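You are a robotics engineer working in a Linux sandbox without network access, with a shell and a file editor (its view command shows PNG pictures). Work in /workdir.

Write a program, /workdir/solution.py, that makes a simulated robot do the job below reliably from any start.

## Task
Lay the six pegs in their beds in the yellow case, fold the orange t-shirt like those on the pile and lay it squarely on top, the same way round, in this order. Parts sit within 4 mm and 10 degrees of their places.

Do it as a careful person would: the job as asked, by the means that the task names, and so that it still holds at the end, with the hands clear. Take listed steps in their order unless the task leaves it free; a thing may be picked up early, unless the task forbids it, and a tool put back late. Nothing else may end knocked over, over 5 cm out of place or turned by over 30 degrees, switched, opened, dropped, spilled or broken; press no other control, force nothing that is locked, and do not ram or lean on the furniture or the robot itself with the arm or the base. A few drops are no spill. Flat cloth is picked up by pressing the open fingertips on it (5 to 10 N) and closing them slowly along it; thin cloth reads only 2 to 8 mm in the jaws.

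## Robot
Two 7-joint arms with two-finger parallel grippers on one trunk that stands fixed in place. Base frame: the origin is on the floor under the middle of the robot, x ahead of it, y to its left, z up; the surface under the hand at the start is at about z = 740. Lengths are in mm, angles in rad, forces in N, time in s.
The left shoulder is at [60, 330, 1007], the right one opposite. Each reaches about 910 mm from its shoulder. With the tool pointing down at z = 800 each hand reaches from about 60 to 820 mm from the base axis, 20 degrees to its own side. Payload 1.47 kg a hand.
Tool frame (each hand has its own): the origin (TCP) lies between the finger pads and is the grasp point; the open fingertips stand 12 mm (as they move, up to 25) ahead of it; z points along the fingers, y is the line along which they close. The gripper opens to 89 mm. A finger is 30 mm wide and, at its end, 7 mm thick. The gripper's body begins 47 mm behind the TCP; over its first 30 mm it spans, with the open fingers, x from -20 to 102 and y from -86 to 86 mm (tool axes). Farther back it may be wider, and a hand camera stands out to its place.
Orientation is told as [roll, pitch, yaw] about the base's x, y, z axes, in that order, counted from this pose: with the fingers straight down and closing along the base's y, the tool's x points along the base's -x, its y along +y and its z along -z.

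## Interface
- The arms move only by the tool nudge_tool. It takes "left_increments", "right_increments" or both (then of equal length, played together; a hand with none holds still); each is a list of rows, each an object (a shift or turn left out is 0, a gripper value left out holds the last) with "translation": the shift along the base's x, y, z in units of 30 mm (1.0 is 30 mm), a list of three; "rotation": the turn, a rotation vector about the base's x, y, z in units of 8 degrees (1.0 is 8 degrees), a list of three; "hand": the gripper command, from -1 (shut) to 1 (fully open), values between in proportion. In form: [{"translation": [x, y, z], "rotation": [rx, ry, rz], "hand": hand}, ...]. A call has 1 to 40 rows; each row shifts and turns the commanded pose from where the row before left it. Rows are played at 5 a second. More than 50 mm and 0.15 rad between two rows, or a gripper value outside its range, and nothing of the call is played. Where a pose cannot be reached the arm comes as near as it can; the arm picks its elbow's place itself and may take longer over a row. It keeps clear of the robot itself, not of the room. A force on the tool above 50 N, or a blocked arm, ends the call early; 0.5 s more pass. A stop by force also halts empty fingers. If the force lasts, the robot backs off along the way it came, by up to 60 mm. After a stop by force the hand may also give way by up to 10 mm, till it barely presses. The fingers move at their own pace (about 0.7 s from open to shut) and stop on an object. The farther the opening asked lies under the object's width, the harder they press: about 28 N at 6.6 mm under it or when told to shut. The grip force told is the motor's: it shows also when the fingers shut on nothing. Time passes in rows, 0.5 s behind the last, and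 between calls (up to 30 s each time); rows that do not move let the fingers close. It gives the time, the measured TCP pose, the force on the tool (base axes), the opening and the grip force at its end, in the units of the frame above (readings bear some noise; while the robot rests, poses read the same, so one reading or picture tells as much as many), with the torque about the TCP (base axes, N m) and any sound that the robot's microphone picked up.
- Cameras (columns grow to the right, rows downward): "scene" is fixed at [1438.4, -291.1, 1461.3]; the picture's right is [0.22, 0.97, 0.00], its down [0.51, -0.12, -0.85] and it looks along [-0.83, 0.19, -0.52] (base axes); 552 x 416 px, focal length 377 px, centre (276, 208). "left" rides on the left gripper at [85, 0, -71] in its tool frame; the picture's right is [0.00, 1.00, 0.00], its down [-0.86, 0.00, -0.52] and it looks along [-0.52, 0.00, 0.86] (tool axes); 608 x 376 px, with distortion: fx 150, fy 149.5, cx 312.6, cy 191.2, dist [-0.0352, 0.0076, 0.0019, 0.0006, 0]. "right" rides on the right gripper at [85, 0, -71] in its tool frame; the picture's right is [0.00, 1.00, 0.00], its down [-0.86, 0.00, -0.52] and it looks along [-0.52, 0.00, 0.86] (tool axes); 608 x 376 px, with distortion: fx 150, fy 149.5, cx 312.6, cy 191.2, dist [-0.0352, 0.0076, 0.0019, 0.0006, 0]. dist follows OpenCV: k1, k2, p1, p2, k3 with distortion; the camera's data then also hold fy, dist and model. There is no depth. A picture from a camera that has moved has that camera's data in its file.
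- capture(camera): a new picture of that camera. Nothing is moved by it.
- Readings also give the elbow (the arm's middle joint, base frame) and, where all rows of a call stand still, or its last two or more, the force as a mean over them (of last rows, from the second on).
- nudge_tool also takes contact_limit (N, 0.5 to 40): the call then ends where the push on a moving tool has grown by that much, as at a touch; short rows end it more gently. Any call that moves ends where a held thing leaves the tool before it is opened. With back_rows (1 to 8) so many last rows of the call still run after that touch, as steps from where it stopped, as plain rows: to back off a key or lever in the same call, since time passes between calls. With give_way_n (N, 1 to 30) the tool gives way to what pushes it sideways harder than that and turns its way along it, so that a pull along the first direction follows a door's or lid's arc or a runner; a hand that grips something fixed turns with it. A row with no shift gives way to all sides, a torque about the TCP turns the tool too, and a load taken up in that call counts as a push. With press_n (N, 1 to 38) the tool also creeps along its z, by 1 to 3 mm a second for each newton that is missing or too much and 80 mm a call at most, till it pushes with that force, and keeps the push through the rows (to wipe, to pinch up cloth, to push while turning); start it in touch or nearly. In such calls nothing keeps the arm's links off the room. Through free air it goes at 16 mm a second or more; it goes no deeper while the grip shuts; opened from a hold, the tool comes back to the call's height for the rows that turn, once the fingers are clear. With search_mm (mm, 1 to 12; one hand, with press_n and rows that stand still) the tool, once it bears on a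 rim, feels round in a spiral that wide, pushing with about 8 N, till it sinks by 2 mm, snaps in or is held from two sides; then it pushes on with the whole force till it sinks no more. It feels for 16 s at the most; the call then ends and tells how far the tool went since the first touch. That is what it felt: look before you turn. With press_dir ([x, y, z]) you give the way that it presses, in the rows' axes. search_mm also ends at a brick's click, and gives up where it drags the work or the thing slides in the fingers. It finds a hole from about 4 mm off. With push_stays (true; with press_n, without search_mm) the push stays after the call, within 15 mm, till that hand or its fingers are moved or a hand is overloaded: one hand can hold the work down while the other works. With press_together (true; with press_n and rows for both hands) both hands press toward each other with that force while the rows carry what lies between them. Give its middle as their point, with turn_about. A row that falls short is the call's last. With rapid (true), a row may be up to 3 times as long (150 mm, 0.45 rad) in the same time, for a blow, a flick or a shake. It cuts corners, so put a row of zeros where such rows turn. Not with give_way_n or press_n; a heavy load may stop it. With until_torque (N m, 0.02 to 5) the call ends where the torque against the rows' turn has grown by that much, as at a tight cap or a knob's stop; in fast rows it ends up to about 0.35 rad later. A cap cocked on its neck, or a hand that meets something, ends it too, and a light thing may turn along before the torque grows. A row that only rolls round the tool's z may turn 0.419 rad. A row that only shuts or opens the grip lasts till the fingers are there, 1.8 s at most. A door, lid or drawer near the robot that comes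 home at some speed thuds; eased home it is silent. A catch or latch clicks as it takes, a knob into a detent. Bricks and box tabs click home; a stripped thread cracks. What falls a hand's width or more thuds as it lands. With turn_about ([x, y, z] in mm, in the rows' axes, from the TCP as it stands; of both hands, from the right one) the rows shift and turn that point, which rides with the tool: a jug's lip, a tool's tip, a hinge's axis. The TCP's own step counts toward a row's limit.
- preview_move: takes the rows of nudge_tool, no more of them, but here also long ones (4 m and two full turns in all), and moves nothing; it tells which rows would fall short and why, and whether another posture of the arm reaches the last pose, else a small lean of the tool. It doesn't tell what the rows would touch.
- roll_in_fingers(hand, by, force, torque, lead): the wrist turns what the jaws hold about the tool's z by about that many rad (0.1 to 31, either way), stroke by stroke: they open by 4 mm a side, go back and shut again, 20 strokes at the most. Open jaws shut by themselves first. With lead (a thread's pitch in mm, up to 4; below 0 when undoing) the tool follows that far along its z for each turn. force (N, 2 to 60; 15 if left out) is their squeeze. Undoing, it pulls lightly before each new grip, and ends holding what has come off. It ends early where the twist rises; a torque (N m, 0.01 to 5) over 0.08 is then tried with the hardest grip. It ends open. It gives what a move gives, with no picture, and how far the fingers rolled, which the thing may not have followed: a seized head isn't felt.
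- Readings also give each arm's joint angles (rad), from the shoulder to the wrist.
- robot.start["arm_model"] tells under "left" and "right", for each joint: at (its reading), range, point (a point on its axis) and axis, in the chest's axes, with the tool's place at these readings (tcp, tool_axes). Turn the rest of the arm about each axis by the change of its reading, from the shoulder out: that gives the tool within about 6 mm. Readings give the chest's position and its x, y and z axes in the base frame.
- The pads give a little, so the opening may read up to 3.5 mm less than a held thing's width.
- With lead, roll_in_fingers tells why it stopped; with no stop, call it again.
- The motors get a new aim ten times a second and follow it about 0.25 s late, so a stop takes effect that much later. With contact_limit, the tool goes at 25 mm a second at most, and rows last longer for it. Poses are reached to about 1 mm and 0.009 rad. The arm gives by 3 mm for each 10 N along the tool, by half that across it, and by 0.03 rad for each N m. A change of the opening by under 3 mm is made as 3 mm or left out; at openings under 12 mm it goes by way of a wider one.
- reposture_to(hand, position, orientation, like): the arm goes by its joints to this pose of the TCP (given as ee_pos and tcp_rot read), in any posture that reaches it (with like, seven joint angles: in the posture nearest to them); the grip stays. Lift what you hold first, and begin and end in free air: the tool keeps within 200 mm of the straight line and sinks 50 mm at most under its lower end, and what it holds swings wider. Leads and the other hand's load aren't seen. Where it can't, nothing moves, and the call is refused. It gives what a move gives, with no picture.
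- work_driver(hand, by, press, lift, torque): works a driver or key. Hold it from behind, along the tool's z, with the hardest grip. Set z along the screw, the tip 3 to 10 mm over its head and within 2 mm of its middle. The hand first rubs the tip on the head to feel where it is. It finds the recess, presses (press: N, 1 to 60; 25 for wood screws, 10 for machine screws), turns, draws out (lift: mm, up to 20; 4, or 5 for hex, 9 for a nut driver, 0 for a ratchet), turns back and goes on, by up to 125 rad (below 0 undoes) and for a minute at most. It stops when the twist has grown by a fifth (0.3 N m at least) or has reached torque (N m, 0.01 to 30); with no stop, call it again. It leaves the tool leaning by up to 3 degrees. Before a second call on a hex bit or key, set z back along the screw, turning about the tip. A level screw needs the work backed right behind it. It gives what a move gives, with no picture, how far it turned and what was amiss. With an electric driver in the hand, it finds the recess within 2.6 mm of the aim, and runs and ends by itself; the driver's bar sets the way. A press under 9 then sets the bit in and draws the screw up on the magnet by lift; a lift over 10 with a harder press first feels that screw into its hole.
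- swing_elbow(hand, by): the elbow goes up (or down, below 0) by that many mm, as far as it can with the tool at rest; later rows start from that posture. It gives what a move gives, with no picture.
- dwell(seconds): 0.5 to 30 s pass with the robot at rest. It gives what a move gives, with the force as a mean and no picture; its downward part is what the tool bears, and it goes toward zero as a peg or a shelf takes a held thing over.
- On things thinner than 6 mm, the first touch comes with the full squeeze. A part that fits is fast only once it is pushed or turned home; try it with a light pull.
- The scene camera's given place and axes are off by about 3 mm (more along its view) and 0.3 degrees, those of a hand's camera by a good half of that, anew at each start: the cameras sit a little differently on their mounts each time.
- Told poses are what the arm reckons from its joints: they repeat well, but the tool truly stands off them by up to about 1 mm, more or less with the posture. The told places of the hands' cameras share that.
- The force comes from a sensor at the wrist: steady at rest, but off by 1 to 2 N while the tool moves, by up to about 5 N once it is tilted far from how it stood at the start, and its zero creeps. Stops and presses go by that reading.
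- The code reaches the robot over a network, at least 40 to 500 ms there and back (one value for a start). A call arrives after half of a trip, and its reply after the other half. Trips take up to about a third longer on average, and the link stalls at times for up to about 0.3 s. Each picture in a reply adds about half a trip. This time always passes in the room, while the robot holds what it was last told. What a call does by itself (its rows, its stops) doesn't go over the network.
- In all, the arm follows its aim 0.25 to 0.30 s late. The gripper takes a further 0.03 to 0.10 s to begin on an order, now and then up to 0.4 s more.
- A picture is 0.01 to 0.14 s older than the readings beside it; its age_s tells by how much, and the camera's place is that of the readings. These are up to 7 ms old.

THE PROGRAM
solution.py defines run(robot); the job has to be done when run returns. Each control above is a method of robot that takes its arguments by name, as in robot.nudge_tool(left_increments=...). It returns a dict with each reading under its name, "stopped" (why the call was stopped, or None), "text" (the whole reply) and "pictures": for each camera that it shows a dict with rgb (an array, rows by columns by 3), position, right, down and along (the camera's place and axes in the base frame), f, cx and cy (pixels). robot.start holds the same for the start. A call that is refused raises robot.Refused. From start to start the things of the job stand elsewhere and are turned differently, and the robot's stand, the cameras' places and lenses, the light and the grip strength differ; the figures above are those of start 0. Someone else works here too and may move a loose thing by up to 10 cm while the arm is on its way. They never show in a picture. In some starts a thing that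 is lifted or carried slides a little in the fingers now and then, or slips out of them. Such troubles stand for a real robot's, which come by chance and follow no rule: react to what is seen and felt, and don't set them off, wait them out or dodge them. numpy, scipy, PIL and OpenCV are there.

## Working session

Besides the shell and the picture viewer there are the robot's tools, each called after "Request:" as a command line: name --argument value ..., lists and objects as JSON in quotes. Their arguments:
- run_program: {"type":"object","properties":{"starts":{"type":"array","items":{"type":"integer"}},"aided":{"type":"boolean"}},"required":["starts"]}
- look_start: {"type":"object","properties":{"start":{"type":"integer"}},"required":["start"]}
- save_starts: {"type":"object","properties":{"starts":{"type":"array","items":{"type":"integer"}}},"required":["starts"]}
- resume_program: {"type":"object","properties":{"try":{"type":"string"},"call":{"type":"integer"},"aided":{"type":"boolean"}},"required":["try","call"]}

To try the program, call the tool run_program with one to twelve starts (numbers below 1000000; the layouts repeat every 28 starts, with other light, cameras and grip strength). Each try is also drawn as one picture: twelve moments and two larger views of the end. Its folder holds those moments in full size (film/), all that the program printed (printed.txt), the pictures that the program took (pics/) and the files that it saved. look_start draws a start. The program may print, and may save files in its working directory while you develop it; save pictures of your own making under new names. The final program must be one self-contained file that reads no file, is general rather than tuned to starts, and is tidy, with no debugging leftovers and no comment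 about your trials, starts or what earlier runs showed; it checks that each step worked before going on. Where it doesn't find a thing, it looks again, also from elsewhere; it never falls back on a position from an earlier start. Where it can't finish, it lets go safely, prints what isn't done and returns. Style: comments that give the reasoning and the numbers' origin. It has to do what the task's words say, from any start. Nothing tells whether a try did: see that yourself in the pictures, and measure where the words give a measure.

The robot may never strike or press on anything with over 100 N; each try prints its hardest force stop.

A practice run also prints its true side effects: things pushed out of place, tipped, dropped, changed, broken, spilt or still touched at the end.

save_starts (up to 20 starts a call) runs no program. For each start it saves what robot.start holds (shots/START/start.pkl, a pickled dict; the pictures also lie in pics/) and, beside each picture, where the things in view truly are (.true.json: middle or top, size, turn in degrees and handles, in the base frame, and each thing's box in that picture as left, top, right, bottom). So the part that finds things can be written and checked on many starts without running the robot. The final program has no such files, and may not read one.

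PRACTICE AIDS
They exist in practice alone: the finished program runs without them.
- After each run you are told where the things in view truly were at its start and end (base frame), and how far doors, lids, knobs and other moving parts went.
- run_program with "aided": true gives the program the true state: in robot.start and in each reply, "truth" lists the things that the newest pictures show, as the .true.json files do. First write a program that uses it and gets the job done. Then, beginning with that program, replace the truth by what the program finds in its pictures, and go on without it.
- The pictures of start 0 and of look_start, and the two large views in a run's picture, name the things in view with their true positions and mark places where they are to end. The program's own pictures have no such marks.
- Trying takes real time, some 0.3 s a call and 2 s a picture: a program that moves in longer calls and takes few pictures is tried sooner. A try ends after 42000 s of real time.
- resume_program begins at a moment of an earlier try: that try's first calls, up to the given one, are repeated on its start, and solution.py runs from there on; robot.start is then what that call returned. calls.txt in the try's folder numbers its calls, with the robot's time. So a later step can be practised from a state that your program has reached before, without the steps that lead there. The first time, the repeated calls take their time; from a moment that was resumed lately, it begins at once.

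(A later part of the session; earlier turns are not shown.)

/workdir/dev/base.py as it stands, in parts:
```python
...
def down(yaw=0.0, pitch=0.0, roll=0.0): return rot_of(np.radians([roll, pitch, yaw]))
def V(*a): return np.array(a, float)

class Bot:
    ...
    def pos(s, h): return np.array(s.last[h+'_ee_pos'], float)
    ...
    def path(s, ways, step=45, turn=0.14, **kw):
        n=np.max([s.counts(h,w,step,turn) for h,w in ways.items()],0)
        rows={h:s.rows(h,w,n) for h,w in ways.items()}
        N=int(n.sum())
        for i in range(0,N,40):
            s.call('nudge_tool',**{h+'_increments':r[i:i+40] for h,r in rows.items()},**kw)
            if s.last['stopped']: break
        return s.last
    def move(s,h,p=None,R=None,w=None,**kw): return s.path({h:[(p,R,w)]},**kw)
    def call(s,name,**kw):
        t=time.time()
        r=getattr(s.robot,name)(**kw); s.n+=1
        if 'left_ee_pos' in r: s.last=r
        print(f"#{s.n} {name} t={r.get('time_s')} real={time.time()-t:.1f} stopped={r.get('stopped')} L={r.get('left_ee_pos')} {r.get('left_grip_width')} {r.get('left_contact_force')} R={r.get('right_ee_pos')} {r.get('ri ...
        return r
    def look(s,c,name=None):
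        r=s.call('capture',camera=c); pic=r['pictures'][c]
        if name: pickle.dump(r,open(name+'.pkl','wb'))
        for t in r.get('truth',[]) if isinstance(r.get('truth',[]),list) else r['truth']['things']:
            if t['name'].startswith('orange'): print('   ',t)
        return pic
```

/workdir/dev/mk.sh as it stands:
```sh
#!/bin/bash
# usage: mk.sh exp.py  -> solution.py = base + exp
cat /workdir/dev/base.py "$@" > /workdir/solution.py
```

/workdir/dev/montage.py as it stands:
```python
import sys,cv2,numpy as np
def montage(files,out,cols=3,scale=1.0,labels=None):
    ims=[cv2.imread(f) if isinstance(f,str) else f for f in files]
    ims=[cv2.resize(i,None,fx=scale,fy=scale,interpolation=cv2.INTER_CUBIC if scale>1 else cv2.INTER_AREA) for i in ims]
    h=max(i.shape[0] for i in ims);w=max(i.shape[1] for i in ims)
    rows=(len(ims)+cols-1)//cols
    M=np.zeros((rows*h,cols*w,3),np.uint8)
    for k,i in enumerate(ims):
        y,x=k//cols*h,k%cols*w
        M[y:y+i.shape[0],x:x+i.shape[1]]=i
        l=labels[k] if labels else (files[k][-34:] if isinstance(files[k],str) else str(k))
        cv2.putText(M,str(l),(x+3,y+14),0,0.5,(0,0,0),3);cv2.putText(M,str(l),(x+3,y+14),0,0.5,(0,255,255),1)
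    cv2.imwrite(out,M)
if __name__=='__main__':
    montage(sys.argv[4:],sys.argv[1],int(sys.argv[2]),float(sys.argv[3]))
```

```bash
cd /workdir; ls -R runs/004_start0; cat runs/004_start0/printed.txt | cut -c1-400; cat runs/004_start0/calls.txt
```

```text
runs/004_start0:
a.pkl
b.pkl
c.pkl
calls.txt
d.pkl
e.pkl
f.pkl
film
film.png
g.pkl
pics
printed.txt
solution.py

runs/004_start0/film:
00_0s.png
01_0s.png
02_5s.png
03_5s.png
04_5s.png
05_5s.png
06_7s.png
07_7s.png
08_7s.png
09_7s.png
10_8s.png
11_8s.png

runs/004_start0/pics:
000_left.json
000_left.png
000_right.json
000_right.png
000_scene.json
000_scene.png
002_left.json
002_left.png
003_right.json
003_right.png
006_left.json
006_left.png
007_right.json
007_right.png
009_left.json
009_left.png
010_right.json
010_right.png
011_scene.json
011_scene.png
/workdir/runs/004_start0 ['.link', 'solution.py', 'printed.txt', 'pics']
[{'name': 'yellow peg case', 'centre': [520.0, 137.0, 747.0], 'size': [184.0, 140.0, 15.0], 'yaw': -125.0, 'tilt': 0, 'foot_top_z': [740.0, 755.0]}, {'name': 'blue storm peg', 'centre': [683.0, 114.0, 752.0], 'size': [76.0, 19.0, 16.0], 'yaw': 89.0, 'tilt': 0, 'foot_top_z': [744.0, 760.0]}, {'name': 'blue storm peg', 'centre': [694.0, 208.0, 752.0], 'size': [76.0, 19.0, 16.0], 'yaw': 76.0, 'tilt':
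#1 nudge_tool t=3.7 real=5.8 stopped=None L=[524.5, 224.3, 951.5] 88.8 [0.6, 0.5, -0.4] R=[612.2, -491.6, 998.8] 88.8 [0.8, -0.4, -0.2] pics=[]
time_s: 3.7
left_ee_pos: [524.5, 224.3, 951.5]
left_tcp_rot: [0.002, 0.361, -0.002]
left_contact_force: [0.6, 0.5, -0.4]
left_torque: [-0.07, 0.1, 0.02]
left_grip_width: 88.8
left_gripper_force: 0.0
left_joint angles: [-2.082, -0.6, 2.0, 1.606, 0.499, 1.658, 2.976]
left_elbow: [192.0, 192.9, 1235.9]
right_ee_pos: [612.2, -491.6, 998.8]
right_tcp_rot: [0.0, 0.352, 0.004]
right_contact_force: [0.8, -0.4, -0.2]
right_torque: [0.05, 0.11, -0.01]
right_grip_width: 88.8
right_gripper_force: 0.0
right_joint angles: [2.484, -1.103, -1.688, 0.703, -1.143, 2.203, -3.058]
right_elbow: [300.9, -450.1, 1134.0]
right hand out of reach, approached as far as the arm can: row 12 (row 12: joint 7 at its end (1 is at the shoulder); short by 4.0 mm and 0.0 rad)
left joints allow a turn about the tool's z of: [6.283, -0.349]
right joints allow a turn about the tool's z of: [6.283, 0.0]
chest position: [-0.0, -0.1, 1007.0]
chest axes: [[1.0, 0.0, -0.0001], [0.0, 1.0, 0.0], [0.0001, 0.0, 1.0]]
#2 capture t=None real=1.2 stopped=None L=None None None R=None None None pics=['left']
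    {'name': 'orange t-shirt', 'centre': [427.0, -547.0, 778.0], 'corners': [[466.0, -659.0, 753.0], [510.0, -480.0, 753.0], [362.0, -467.0, 759.0], [333.0, -596.0, 747.0]], 'top_z': 860.0, 'own_corners': [[522.0, -512.0, 747.0], [430.0, -512.0, 745.0], [356.0, -477.0, 748.0], [464.0, -641.0, 745.0]], 'lies_open': 0.23, 'neck': [334.0, -591.0, 755.0]}
#3 capture t=None real=1.0 stopped=None L=None None None R=None None None pics=['right']
    {'name': 'orange t-shirt', 'centre': [427.0, -547.0, 778.0], 'corners': [[466.0, -659.0, 753.0], [510.0, -480.0, 753.0], [362.0, -467.0, 759.0], [333.0, -596.0, 747.0]], 'top_z': 860.0, 'own_corners': [[522.0, -512.0, 747.0], [430.0, -512.0, 745.0], [356.0, -477.0, 748.0], [464.0, -641.0, 745.0]], 'lies_open': 0.23, 'neck': [334.0, -591.0, 755.0]}
#4 nudge_tool t=5.1 real=1.6 stopped=None L=[530.7, 207.2, 925.0] 88.8 [0.8, 0.1, -0.2] R=[615.0, -493.8, 996.3] 88.8 [-0.3, 0.2, -0.1] pics=[]
#5 capture t=None real=1.0 stopped=None L=None None None R=None None None pics=['left']
    {'name': 'orange t-shirt', 'centre': [427.0, -547.0, 778.0], 'corners': [[466.0, -659.0, 753.0], [510.0, -480.0, 753.0], [362.0, -467.0, 759.0], [333.0, -596.0, 747.0]], 'top_z': 860.0, 'own_corners': [[522.0, -512.0, 747.0], [430.0, -512.0, 745.0], [356.0, -477.0, 748.0], [464.0, -641.0, 745.0]], 'lies_open': 0.23, 'neck': [334.0, -591.0, 755.0]}
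#6 capture t=None real=0.9 stopped=None L=None None None R=None None None pics=['right']
    {'name': 'orange t-shirt', 'centre': [427.0, -547.0, 778.0], 'corners': [[466.0, -659.0, 753.0], [510.0, -480.0, 753.0], [362.0, -467.0, 759.0], [333.0, -596.0, 747.0]], 'top_z': 860.0, 'own_corners': [[522.0, -512.0, 747.0], [430.0, -512.0, 745.0], [356.0, -477.0, 748.0], [464.0, -641.0, 745.0]], 'lies_open': 0.23, 'neck': [334.0, -591.0, 755.0]}
#7 nudge_tool t=6.9 real=2.3 stopped=None L=[631.6, 186.3, 879.8] 88.8 [0.9, 0.8, 0.3] R=[537.1, -519.3, 972.8] 88.8 [-0.2, 0.7, -0.5] pics=[]
#8 capture t=None real=0.8 stopped=None L=None None None R=None None None pics=['left']
    {'name': 'orange t-shirt', 'centre': [427.0, -547.0, 778.0], 'corners': [[466.0, -659.0, 753.0], [510.0, -480.0, 753.0], [362.0, -467.0, 759.0], [333.0, -596.0, 747.0]], 'top_z': 860.0, 'own_corners': [[522.0, -512.0, 747.0], [430.0, -512.0, 745.0], [356.0, -477.0, 748.0], [464.0, -641.0, 745.0]], 'lies_open': 0.23, 'neck': [334.0, -591.0, 755.0]}
#9 capture t=None real=1.2 stopped=None L=None None None R=None None None pics=['right']
    {'name': 'orange t-shirt', 'centre': [427.0, -547.0, 778.0], 'corners': [[466.0, -659.0, 753.0], [510.0, -480.0, 753.0], [362.0, -467.0, 759.0], [333.0, -596.0, 747.0]], 'top_z': 860.0, 'own_corners': [[522.0, -512.0, 747.0], [430.0, -512.0, 745.0], [356.0, -477.0, 748.0], [464.0, -641.0, 745.0]], 'lies_open': 0.23, 'neck': [334.0, -591.0, 755.0]}
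#10 capture t=None real=0.8 stopped=None L=None None None R=None None None pics=['scene']
    {'name': 'orange t-shirt', 'centre': [427.0, -547.0, 778.0], 'corners': [[466.0, -659.0, 753.0], [510.0, -480.0, 753.0], [362.0, -467.0, 759.0], [333.0, -596.0, 747.0]], 'top_z': 860.0, 'own_corners': [[522.0, -512.0, 747.0], [430.0, -512.0, 745.0], [356.0, -477.0, 748.0], [464.0, -641.0, 745.0]], 'lies_open': 0.23, 'neck': [334.0, -591.0, 755.0]}
time_s: 6.9
left_ee_pos: [631.6, 186.3, 879.8]
left_tcp_rot: [0.002, 0.459, 0.004]
left_contact_force: [0.9, 0.8, 0.3]
left_torque: [-0.08, 0.09, 0.03]
left_grip_width: 88.8
left_gripper_force: 0.1
left_joint angles: [-2.597, -1.272, 1.855, 0.648, 1.129, 2.101, 3.06]
left_elbow: [329.1, 226.1, 1079.1]
left hand out of reach, approached as far as the arm can: row 3 (row 3: joint 7 at its end (1 is at the shoulder); short by 16.0 mm and 0.017 rad)
right_ee_pos: [537.1, -519.3, 972.8]
right_tcp_rot: [0.002, 0.449, 0.0]
right_contact_force: [-0.2, 0.7, -0.5]
right_torque: [-0.09, 0.01, 0.05]
right_grip_width: 88.8
right_gripper_force: 0.0
right_joint angles: [2.115, -1.222, -1.412, 1.175, -1.176, 2.279, -2.868]
right_elbow: [245.1, -535.9, 1115.0]
left joints allow a turn about the tool's z of: [6.283, 0.0]
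right joints allow a turn about the tool's z of: [6.283, -0.175]
chest position: [-0.0, -0.0, 1007.0]
chest axes: [[1.0, -0.0002, -0.0001], [0.0002, 1.0, -0.0001], [0.0001, 0.0001, 1.0]]
1 3.7 s nudge_tool
2 3.9 s capture
3 4.0 s capture
4 5.1 s nudge_tool
5 5.3 s capture
6 5.4 s capture
7 6.9 s nudge_tool
8 7.0 s capture
9 7.2 s capture
10 7.4 s capture
```

View /workdir/runs/004_start0/film.png

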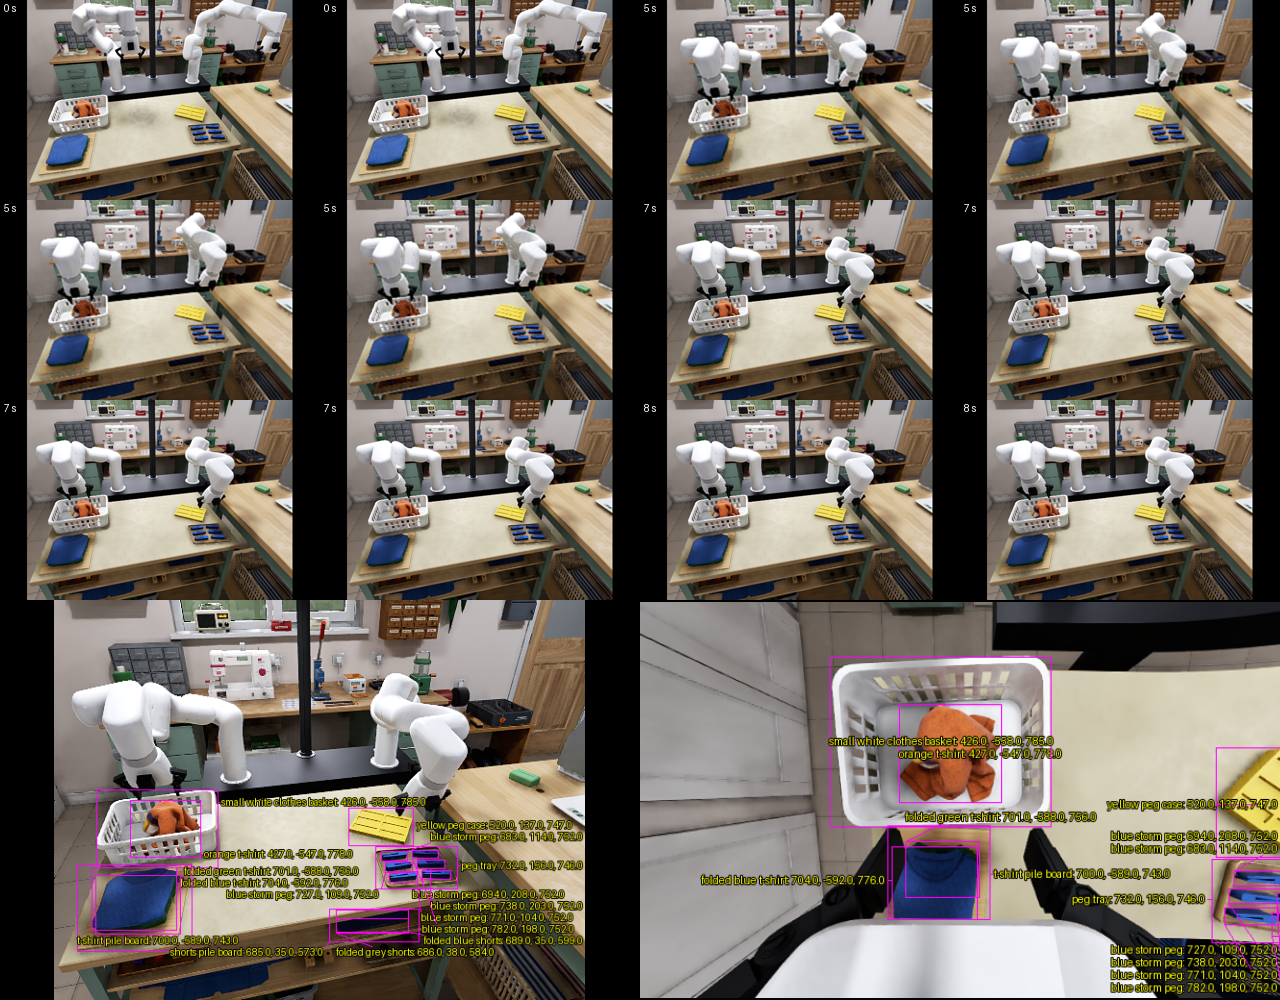

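```bash
cd /workdir; python3 dev/montage.py tmp/m1.png 2 1.5 runs/004_start0/pics/{006_left,007_right,009_left,010_right}.png
```

```text
(no output)
```

View /workdir/tmp/m1.png

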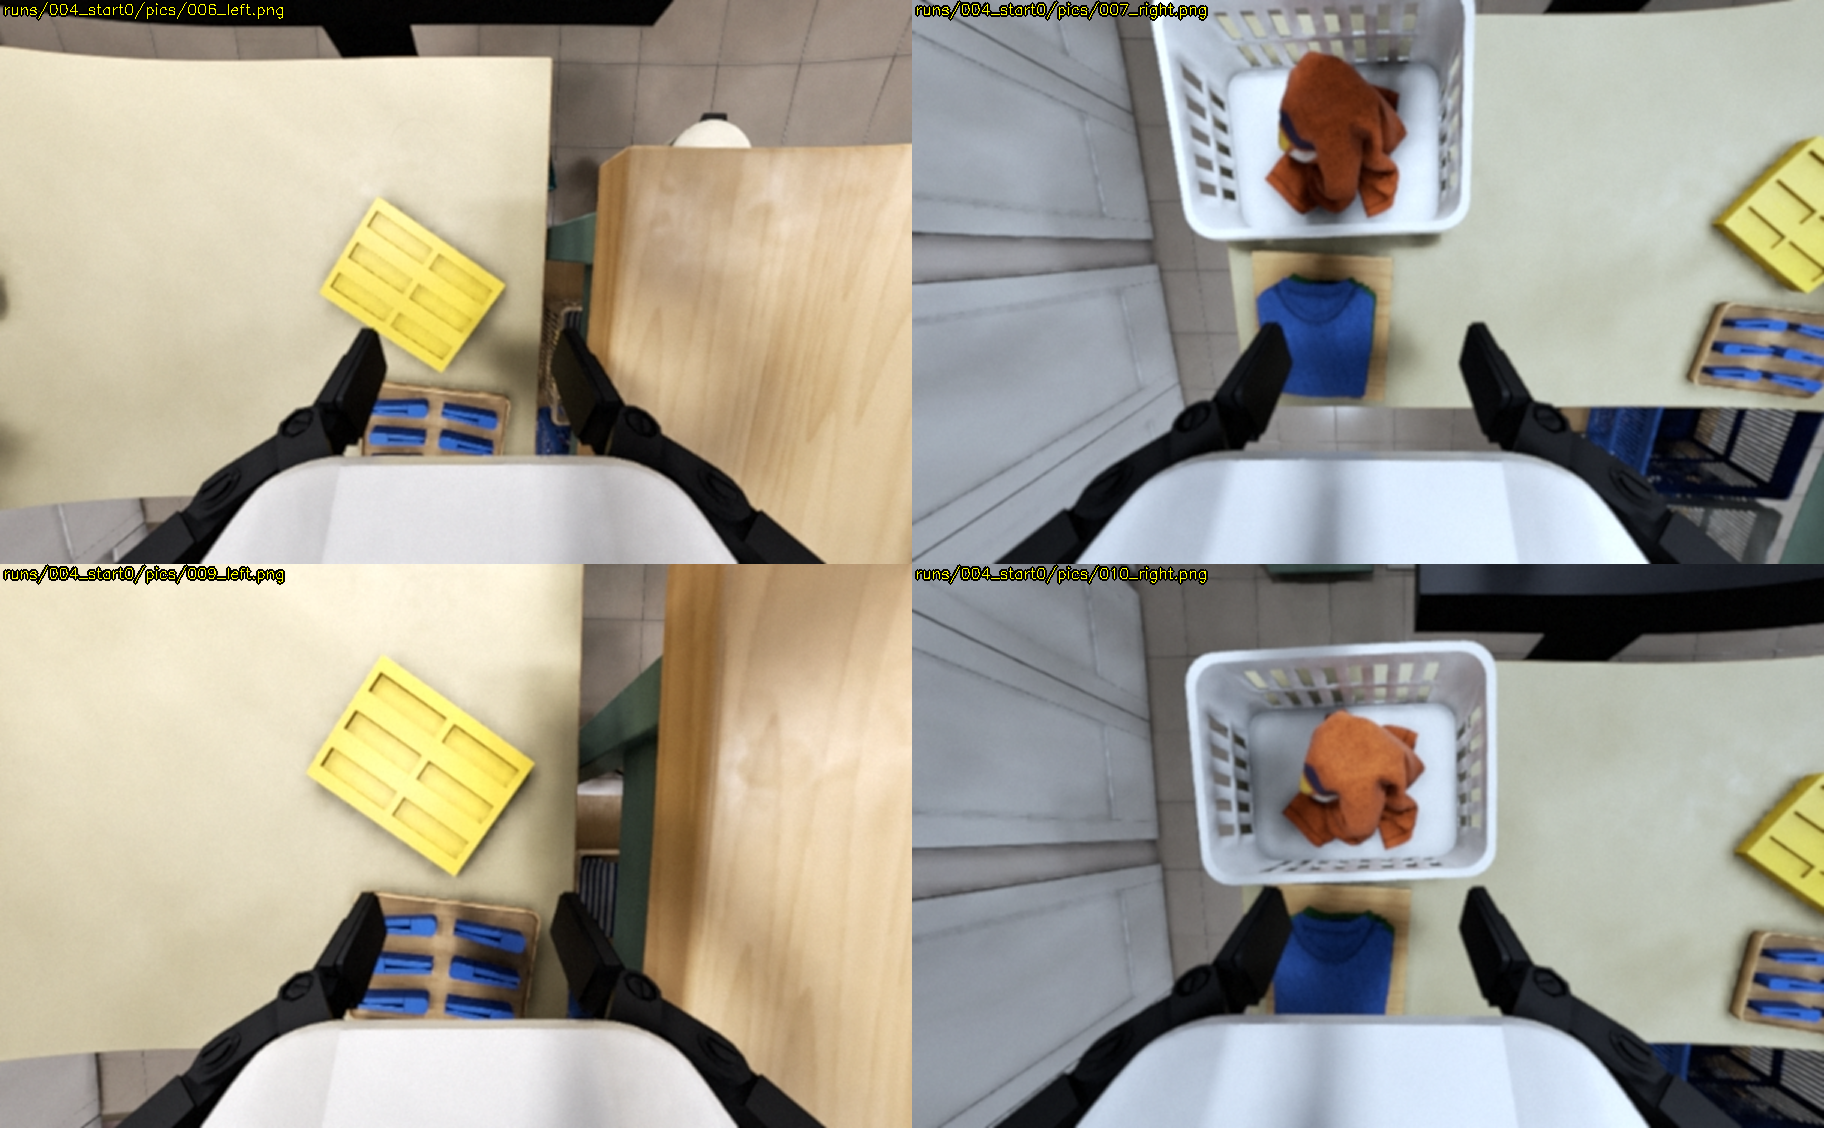

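```bash
cd /workdir; cat >> dev/base.py <<'E'
def yaw_way(p0,p1,y0,y1,w=None,pitch=0):
    k=max(1,int(np.ceil(abs(y1-y0)/90)))
    return [(p0+(p1-p0)*i/k,down(y0+(y1-y0)*i/k),w) for i in range(1,k+1)]
def still(b,h,n,w0=None,w1=None,**kw):
    rows=[{'translation':[0,0,0]} for i in range(n)]
    if w1 is not None:
        for r,w in zip(rows,np.linspace(w0,w1,n+1)[1:]): r['hand']=float(np.clip(w/44.5-1,-1,1))
    return b.call('nudge_tool',**{h+'_increments':rows},**kw)
E
cat > dev/e2.py <<'E'
def run(robot):
    b=Bot(robot)
    r=b.path({'left':yaw_way(b.pos('left'),V(450,300,1050),0,-90)*1+[(None,None,None)],'right':yaw_way(b.pos('right'),V(420,-540,1000),0,-180)})
    print(r['text'])
    b.look('right')
    b.move('right',V(410,-545,825),w=60,step=25)
    b.look('right')
    still(b,'right',6,60,0)
    print(b.last['text'])
    b.move('right',V(410,-545,1250))
    b.look('right');b.look('left');b.look('scene')
    b.move('right',V(480,-180,1250))
    b.look('right');b.look('left');b.look('scene')
    print(b.last['text'])
E
dev/mk.sh dev/e2.py
```

```text
(no output)
```

Request:
run_program --starts '[0]' --aided true

```text
start 0: the program ran to its end; ended at 41 s after 13 calls; force stops 0; side effects: line tee is still touched; picture: runs/005_start0/film.png
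truly, at the start (base frame, mm): yellow peg case middle [520.0, 137.0, 747.0], turned -125.0 degrees; blue storm peg middle [683.0, 114.0, 752.0], turned 89.0 degrees; blue storm peg middle [694.0, 208.0, 752.0], turned 76.0 degrees; blue storm peg middle [727.0, 109.0, 752.0], turned -93.0 degrees; blue storm peg middle [738.0, 203.0, 752.0], turned -103.0 degrees; blue storm peg middle [771.0, 104.0, 752.0], turned 87.0 degrees; blue storm peg middle [782.0, 198.0, 752.0], turned 78.0 degrees; orange t-shirt middle [427.0, -547.0, 778.0], its own corners (two of the hem, then the upper outer ends) [[522.0, -512.0, 747.0], [430.0, -512.0, 745.0], [356.0, -477.0, 748.0], [464.0, -641.0, 745.0]], the middle of its top edge [334.0, -591.0, 755.0], 23% lying open; laundry soap bar middle [530.0, 640.0, 875.0], turned -160.0 degrees; kitchen scale middle [760.0, 720.0, 869.0], turned 0.0 degrees
truly, at the end (base frame, mm): yellow peg case middle [520.0, 137.0, 747.0], turned -125.0 degrees; blue storm peg middle [683.0, 114.0, 752.0], turned 89.0 degrees; blue storm peg middle [694.0, 208.0, 752.0], turned 76.0 degrees; blue storm peg middle [727.0, 109.0, 752.0], turned -93.0 degrees; blue storm peg middle [738.0, 203.0, 752.0], turned -103.0 degrees; blue storm peg middle [771.0, 104.0, 752.0], turned 87.0 degrees; blue storm peg middle [782.0, 198.0, 752.0], turned 78.0 degrees; orange t-shirt middle [489.0, -184.0, 1118.0], its own corners (two of the hem, then the upper outer ends) [[528.0, -129.0, 1040.0], [497.0, -190.0, 1135.0], [406.0, -194.0, 1041.0], [578.0, -179.0, 972.0]], the middle of its top edge [444.0, -232.0, 1024.0], 14% lying open; laundry soap bar middle [530.0, 640.0, 875.0], turned -160.0 degrees; peg tray middle [732.0, 156.0, 746.0], turned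 83.0 degrees
78.0, 1071.0], [324.0, -545.0, 1051.0]], 'top_z': 1255.0, 'own_corners': [[463.0, -487.0, 1042.0], [426.0, -553.0, 1134.0], [331.0, -557.0, 1043.0], [514.0, -563.0, 975.0]], 'lies_open': 0.14, 'neck': [378.0, -609.0, 1026.0]}
#10 nudge_tool t=40.9 real=35.5 stopped=None L=[449.5, 299.5, 1049.3] 88.8 [-0.3, 0.3, -0.1] R=[480.5, -180.2, 1249.9] 8.0 [0.0, 0.5, -0.4] pics=[]
#11 capture t=None real=1.9 stopped=None L=None None None R=None None None pics=['right']
    {'name': 'orange t-shirt', 'centre': [491.0, -188.0, 1119.0], 'corners': [[461.0, -268.0, 1028.0], [608.0, -172.0, 980.0], [532.0, -114.0, 1073.0], [398.0, -198.0, 1049.0]], 'top_z': 1255.0, 'own_corners': [[517.0, -128.0, 1039.0], [501.0, -194.0, 1135.0], [407.0, -210.0, 1042.0], [594.0, -174.0, 977.0]], 'lies_open': 0.15, 'neck': [453.0, -253.0, 1028.0]}
#12 capture t=None real=2.6 stopped=None L=None None None R=None None None pics=['left']
    {'name': 'orange t-shirt', 'centre': [488.0, -188.0, 1118.0], 'corners': [[455.0, -266.0, 1029.0], [589.0, -172.0, 973.0], [524.0, -117.0, 1076.0], [395.0, -189.0, 1050.0]], 'top_z': 1255.0, 'own_corners': [[516.0, -135.0, 1037.0], [498.0, -196.0, 1135.0], [403.0, -201.0, 1042.0], [576.0, -178.0, 972.0]], 'lies_open': 0.15, 'neck': [447.0, -251.0, 1029.0]}
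#13 capture t=None real=2.7 stopped=None L=None None None R=None None None pics=['scene']
    {'name': 'orange t-shirt', 'centre': [488.0, -184.0, 1118.0], 'corners': [[446.0, -247.0, 1023.0], [595.0, -155.0, 1039.0], [540.0, -116.0, 1074.0], [395.0, -181.0, 1050.0]], 'top_z': 1255.0, 'own_corners': [[527.0, -130.0, 1039.0], [497.0, -191.0, 1135.0], [404.0, -191.0, 1042.0], [567.0, -177.0, 971.0]], 'lies_open': 0.14, 'neck': [441.0, -231.0, 1025.0]}
time_s: 40.9
left_ee_pos: [449.5, 299.5, 1049.3]
left_tcp_rot: [0.002, 0.002, -1.567]
left_contact_force: [-0.3, 0.3, -0.1]
left_torque: [-0.04, -0.04, 0.0]
left_grip_width: 88.8
left_gripper_force: 0.1
left_joint angles: [-0.026, -0.304, 0.091, 2.114, 0.026, 1.33, 1.63]
left_elbow: [22.0, 323.9, 1301.9]
right_ee_pos: [480.5, -180.2, 1249.9]
right_tcp_rot: [0.0, 0.0, -3.14]
right_contact_force: [0.0, 0.5, -0.4]
right_torque: [-0.09, 0.0, 0.0]
right_grip_width: 8.0
right_gripper_force: 7.0
right_joint angles: [0.689, 0.12, -0.405, 1.059, 0.051, 1.972, 0.305]
right_elbow: [137.1, -293.0, 1292.0]
right joints allow a turn about the tool's z of: [2.793, -3.316]
chest position: [-0.1, -0.1, 1007.0]
chest axes: [[1.0, 0.0, 0.0], [0.0, 1.0, 0.0], [0.0, 0.0, 1.0]]
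```

```bash
cd /workdir; grep '^#' runs/005_start0/printed.txt | cut -c1-200; python3 dev/montage.py tmp/m1.png 3 1 runs/005_start0/pics/0{0[1-9],1}*.png
```

```text
#1 nudge_tool t=5.5 real=8.0 stopped=None L=[449.4, 299.2, 1049.4] 88.8 [-0.1, 0.0, 0.0] R=[420.7, -540.7, 1000.6] 88.8 [0.2, 0.5, 0.1] pics=[]
#2 capture t=None real=2.1 stopped=None L=None None None R=None None None pics=['right']
#3 nudge_tool t=8.0 real=9.2 stopped=None L=[449.3, 299.3, 1049.4] 88.8 [0.0, 0.1, -0.1] R=[410.6, -543.9, 824.1] 60.0 [0.0, 0.2, 0.0] pics=[]
#4 capture t=None real=1.6 stopped=None L=None None None R=None None None pics=['right']
#5 nudge_tool t=34.4 real=287.1 stopped=None L=[449.4, 299.3, 1049.4] 88.8 [-0.1, 0.1, 0.1] R=[411.0, -544.2, 824.5] 8.0 [-0.2, 0.3, 0.1] pics=[]
#6 nudge_tool t=37.1 real=29.3 stopped=None L=[449.4, 299.4, 1049.3] 88.8 [-0.1, -0.5, -0.1] R=[409.2, -546.1, 1250.0] 8.0 [0.2, -0.2, -0.5] pics=[]
#7 capture t=None real=1.9 stopped=None L=None None None R=None None None pics=['right']
#8 capture t=None real=3.1 stopped=None L=None None None R=None None None pics=['left']
#9 capture t=None real=2.4 stopped=None L=None None None R=None None None pics=['scene']
#10 nudge_tool t=40.9 real=35.5 stopped=None L=[449.5, 299.5, 1049.3] 88.8 [-0.3, 0.3, -0.1] R=[480.5, -180.2, 1249.9] 8.0 [0.0, 0.5, -0.4] pics=[]
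#11 capture t=None real=1.9 stopped=None L=None None None R=None None None pics=['right']
#12 capture t=None real=2.6 stopped=None L=None None None R=None None None pics=['left']
#13 capture t=None real=2.7 stopped=None L=None None None R=None None None pics=['scene']
```

View /workdir/tmp/m1.png

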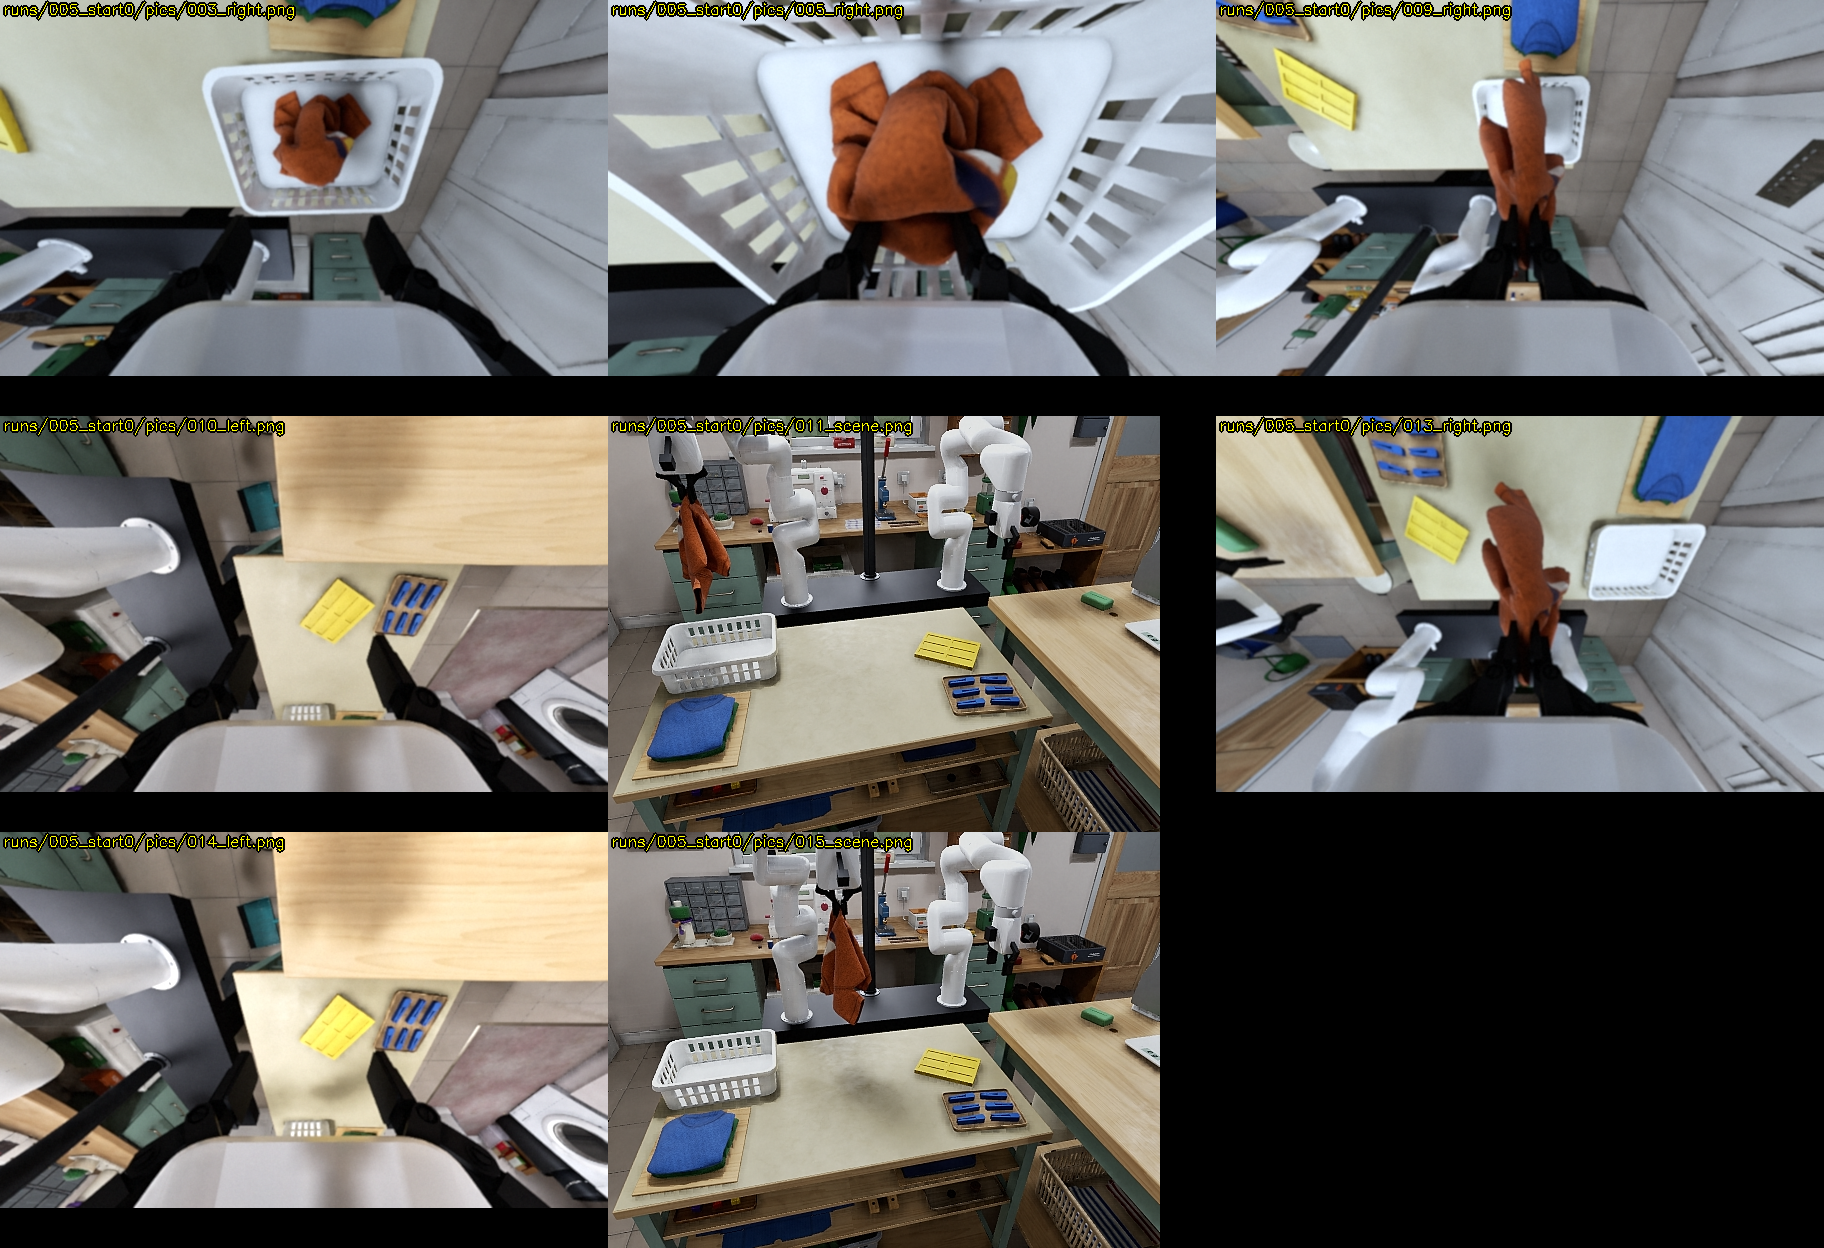

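```bash
cd /workdir; grep -A22 '^#5' runs/005_start0/printed.txt | cut -c1-300; cat runs/005_start0/calls.txt; ls runs/005_start0/film;  python3 dev/montage.py tmp/m1.png 2 2 runs/005_start0/pics/{005_right,015_scene}.png
```

```text
#5 nudge_tool t=34.4 real=287.1 stopped=None L=[449.4, 299.3, 1049.4] 88.8 [-0.1, 0.1, 0.1] R=[411.0, -544.2, 824.5] 8.0 [-0.2, 0.3, 0.1] pics=[]
time_s: 34.4
left_ee_pos: [449.4, 299.3, 1049.4]
left_tcp_rot: [0.002, 0.002, -1.567]
left_contact_force: [-0.1, 0.1, 0.1]
left_mean force: [0.0, 0.02, -0.12]
left_torque: [-0.02, -0.01, 0.0]
left_grip_width: 88.8
left_gripper_force: 0.1
left_joint angles: [-0.026, -0.304, 0.093, 2.114, 0.026, 1.33, 1.63]
left_elbow: [22.0, 323.9, 1301.9]
right_ee_pos: [411.0, -544.2, 824.5]
right_tcp_rot: [0.002, 0.0, -3.142]
right_contact_force: [-0.2, 0.3, 0.1]
right_mean force: [0.01, 0.23, -0.02]
right_torque: [-0.03, -0.04, 0.02]
right_grip_width: 8.0
right_gripper_force: 7.2
right_joint angles: [0.471, 0.089, -1.014, 2.443, 0.12, 0.653, -0.637]
right_elbow: [127.9, -345.1, 1296.2]
right joints allow a turn about the tool's z of: [4.363, -2.443]
chest position: [-0.1, -0.1, 1007.0]
chest axes: [[1.0, 0.0, 0.0], [0.0, 1.0, 0.0], [0.0, 0.0, 1.0]]
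1 5.5 s nudge_tool
2 5.7 s capture
3 8.0 s nudge_tool
4 8.1 s capture
5 34.4 s nudge_tool
6 37.1 s nudge_tool
7 37.2 s capture
8 37.4 s capture
9 37.6 s capture
10 40.9 s nudge_tool
11 41.0 s capture
12 41.2 s capture
13 41.4 s capture
00_0s.png
01_0s.png
02_6s.png
03_6s.png
04_34s.png
05_34s.png
06_38s.png
07_38s.png
08_41s.png
09_41s.png
10_41s.png
11_41s.png
```

View /workdir/tmp/m1.png

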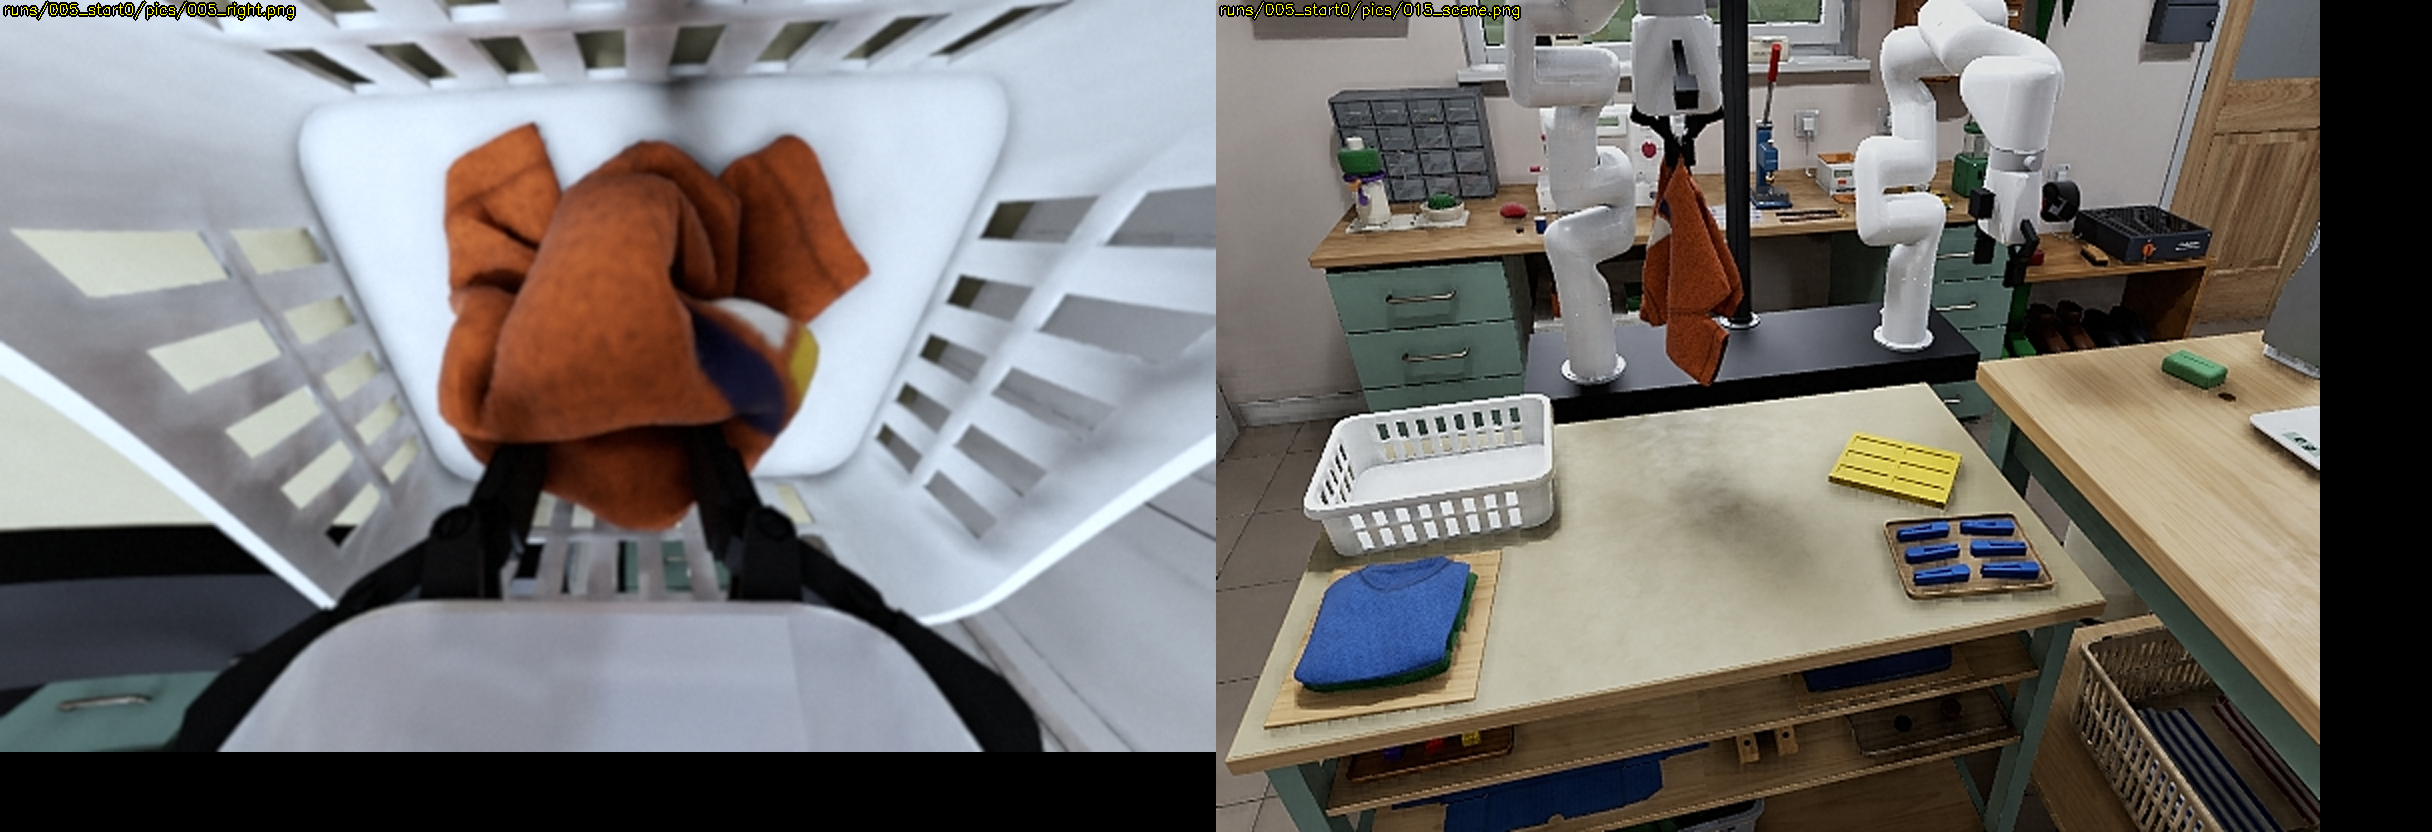

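```bash
cd /workdir; cat > dev/e3.py <<'E'
def run(robot):
    b=Bot(robot)
    r=b.path({'left':yaw_way(b.pos('left'),V(450,300,1050),0,-180),'right':yaw_way(b.pos('right'),V(500,-200,800),0,-180)})
    for w in (89,70,50,35,20,10,0):
        b.move('right',V(500,-200,772),w=w)
        still(b,'right',1,w,w)
        b.move('right',V(500,-200,745),contact_limit=3,step=5)
        b.call('dwell',seconds=0.5)
    b.move('right',V(500,-200,775),w=40)
    print('one row'); still(b,'right',1,0,0)
    still(b,'right',1,40,40)
    print('3 rows'); still(b,'right',3,40,0)
    still(b,'right',1,40,40)
    print('press'); b.move('right',V(500,-200,764))
    still(b,'right',2,press_n=6)
    print(b.last['text'])
    still(b,'right',4,40,0,press_n=6)
    print(b.last['text'])
    b.move('right',V(500,-200,800),w=40)
    print('moving close')
    b.call('nudge_tool',right_increments=[{'translation':[0,0,0.03],'hand':w/44.5-1} for w in (32,24,16,8,0)])
    b.move('left',V(530,137,830),down(-180))
    b.look('left')
    b.move('left',V(680,157,830),down(-180))
    b.look('left')
    b.move('left',V(700,130,800),down(-90))
    b.look('left')
    b.move('right',V(600,-400,1000),w=89)
    b.move('right',V(700,-590,900),down(-180))
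    b.look('right')
    print(b.last['text'])
E
dev/mk.sh dev/e3.py
```

```text
(no output)
```

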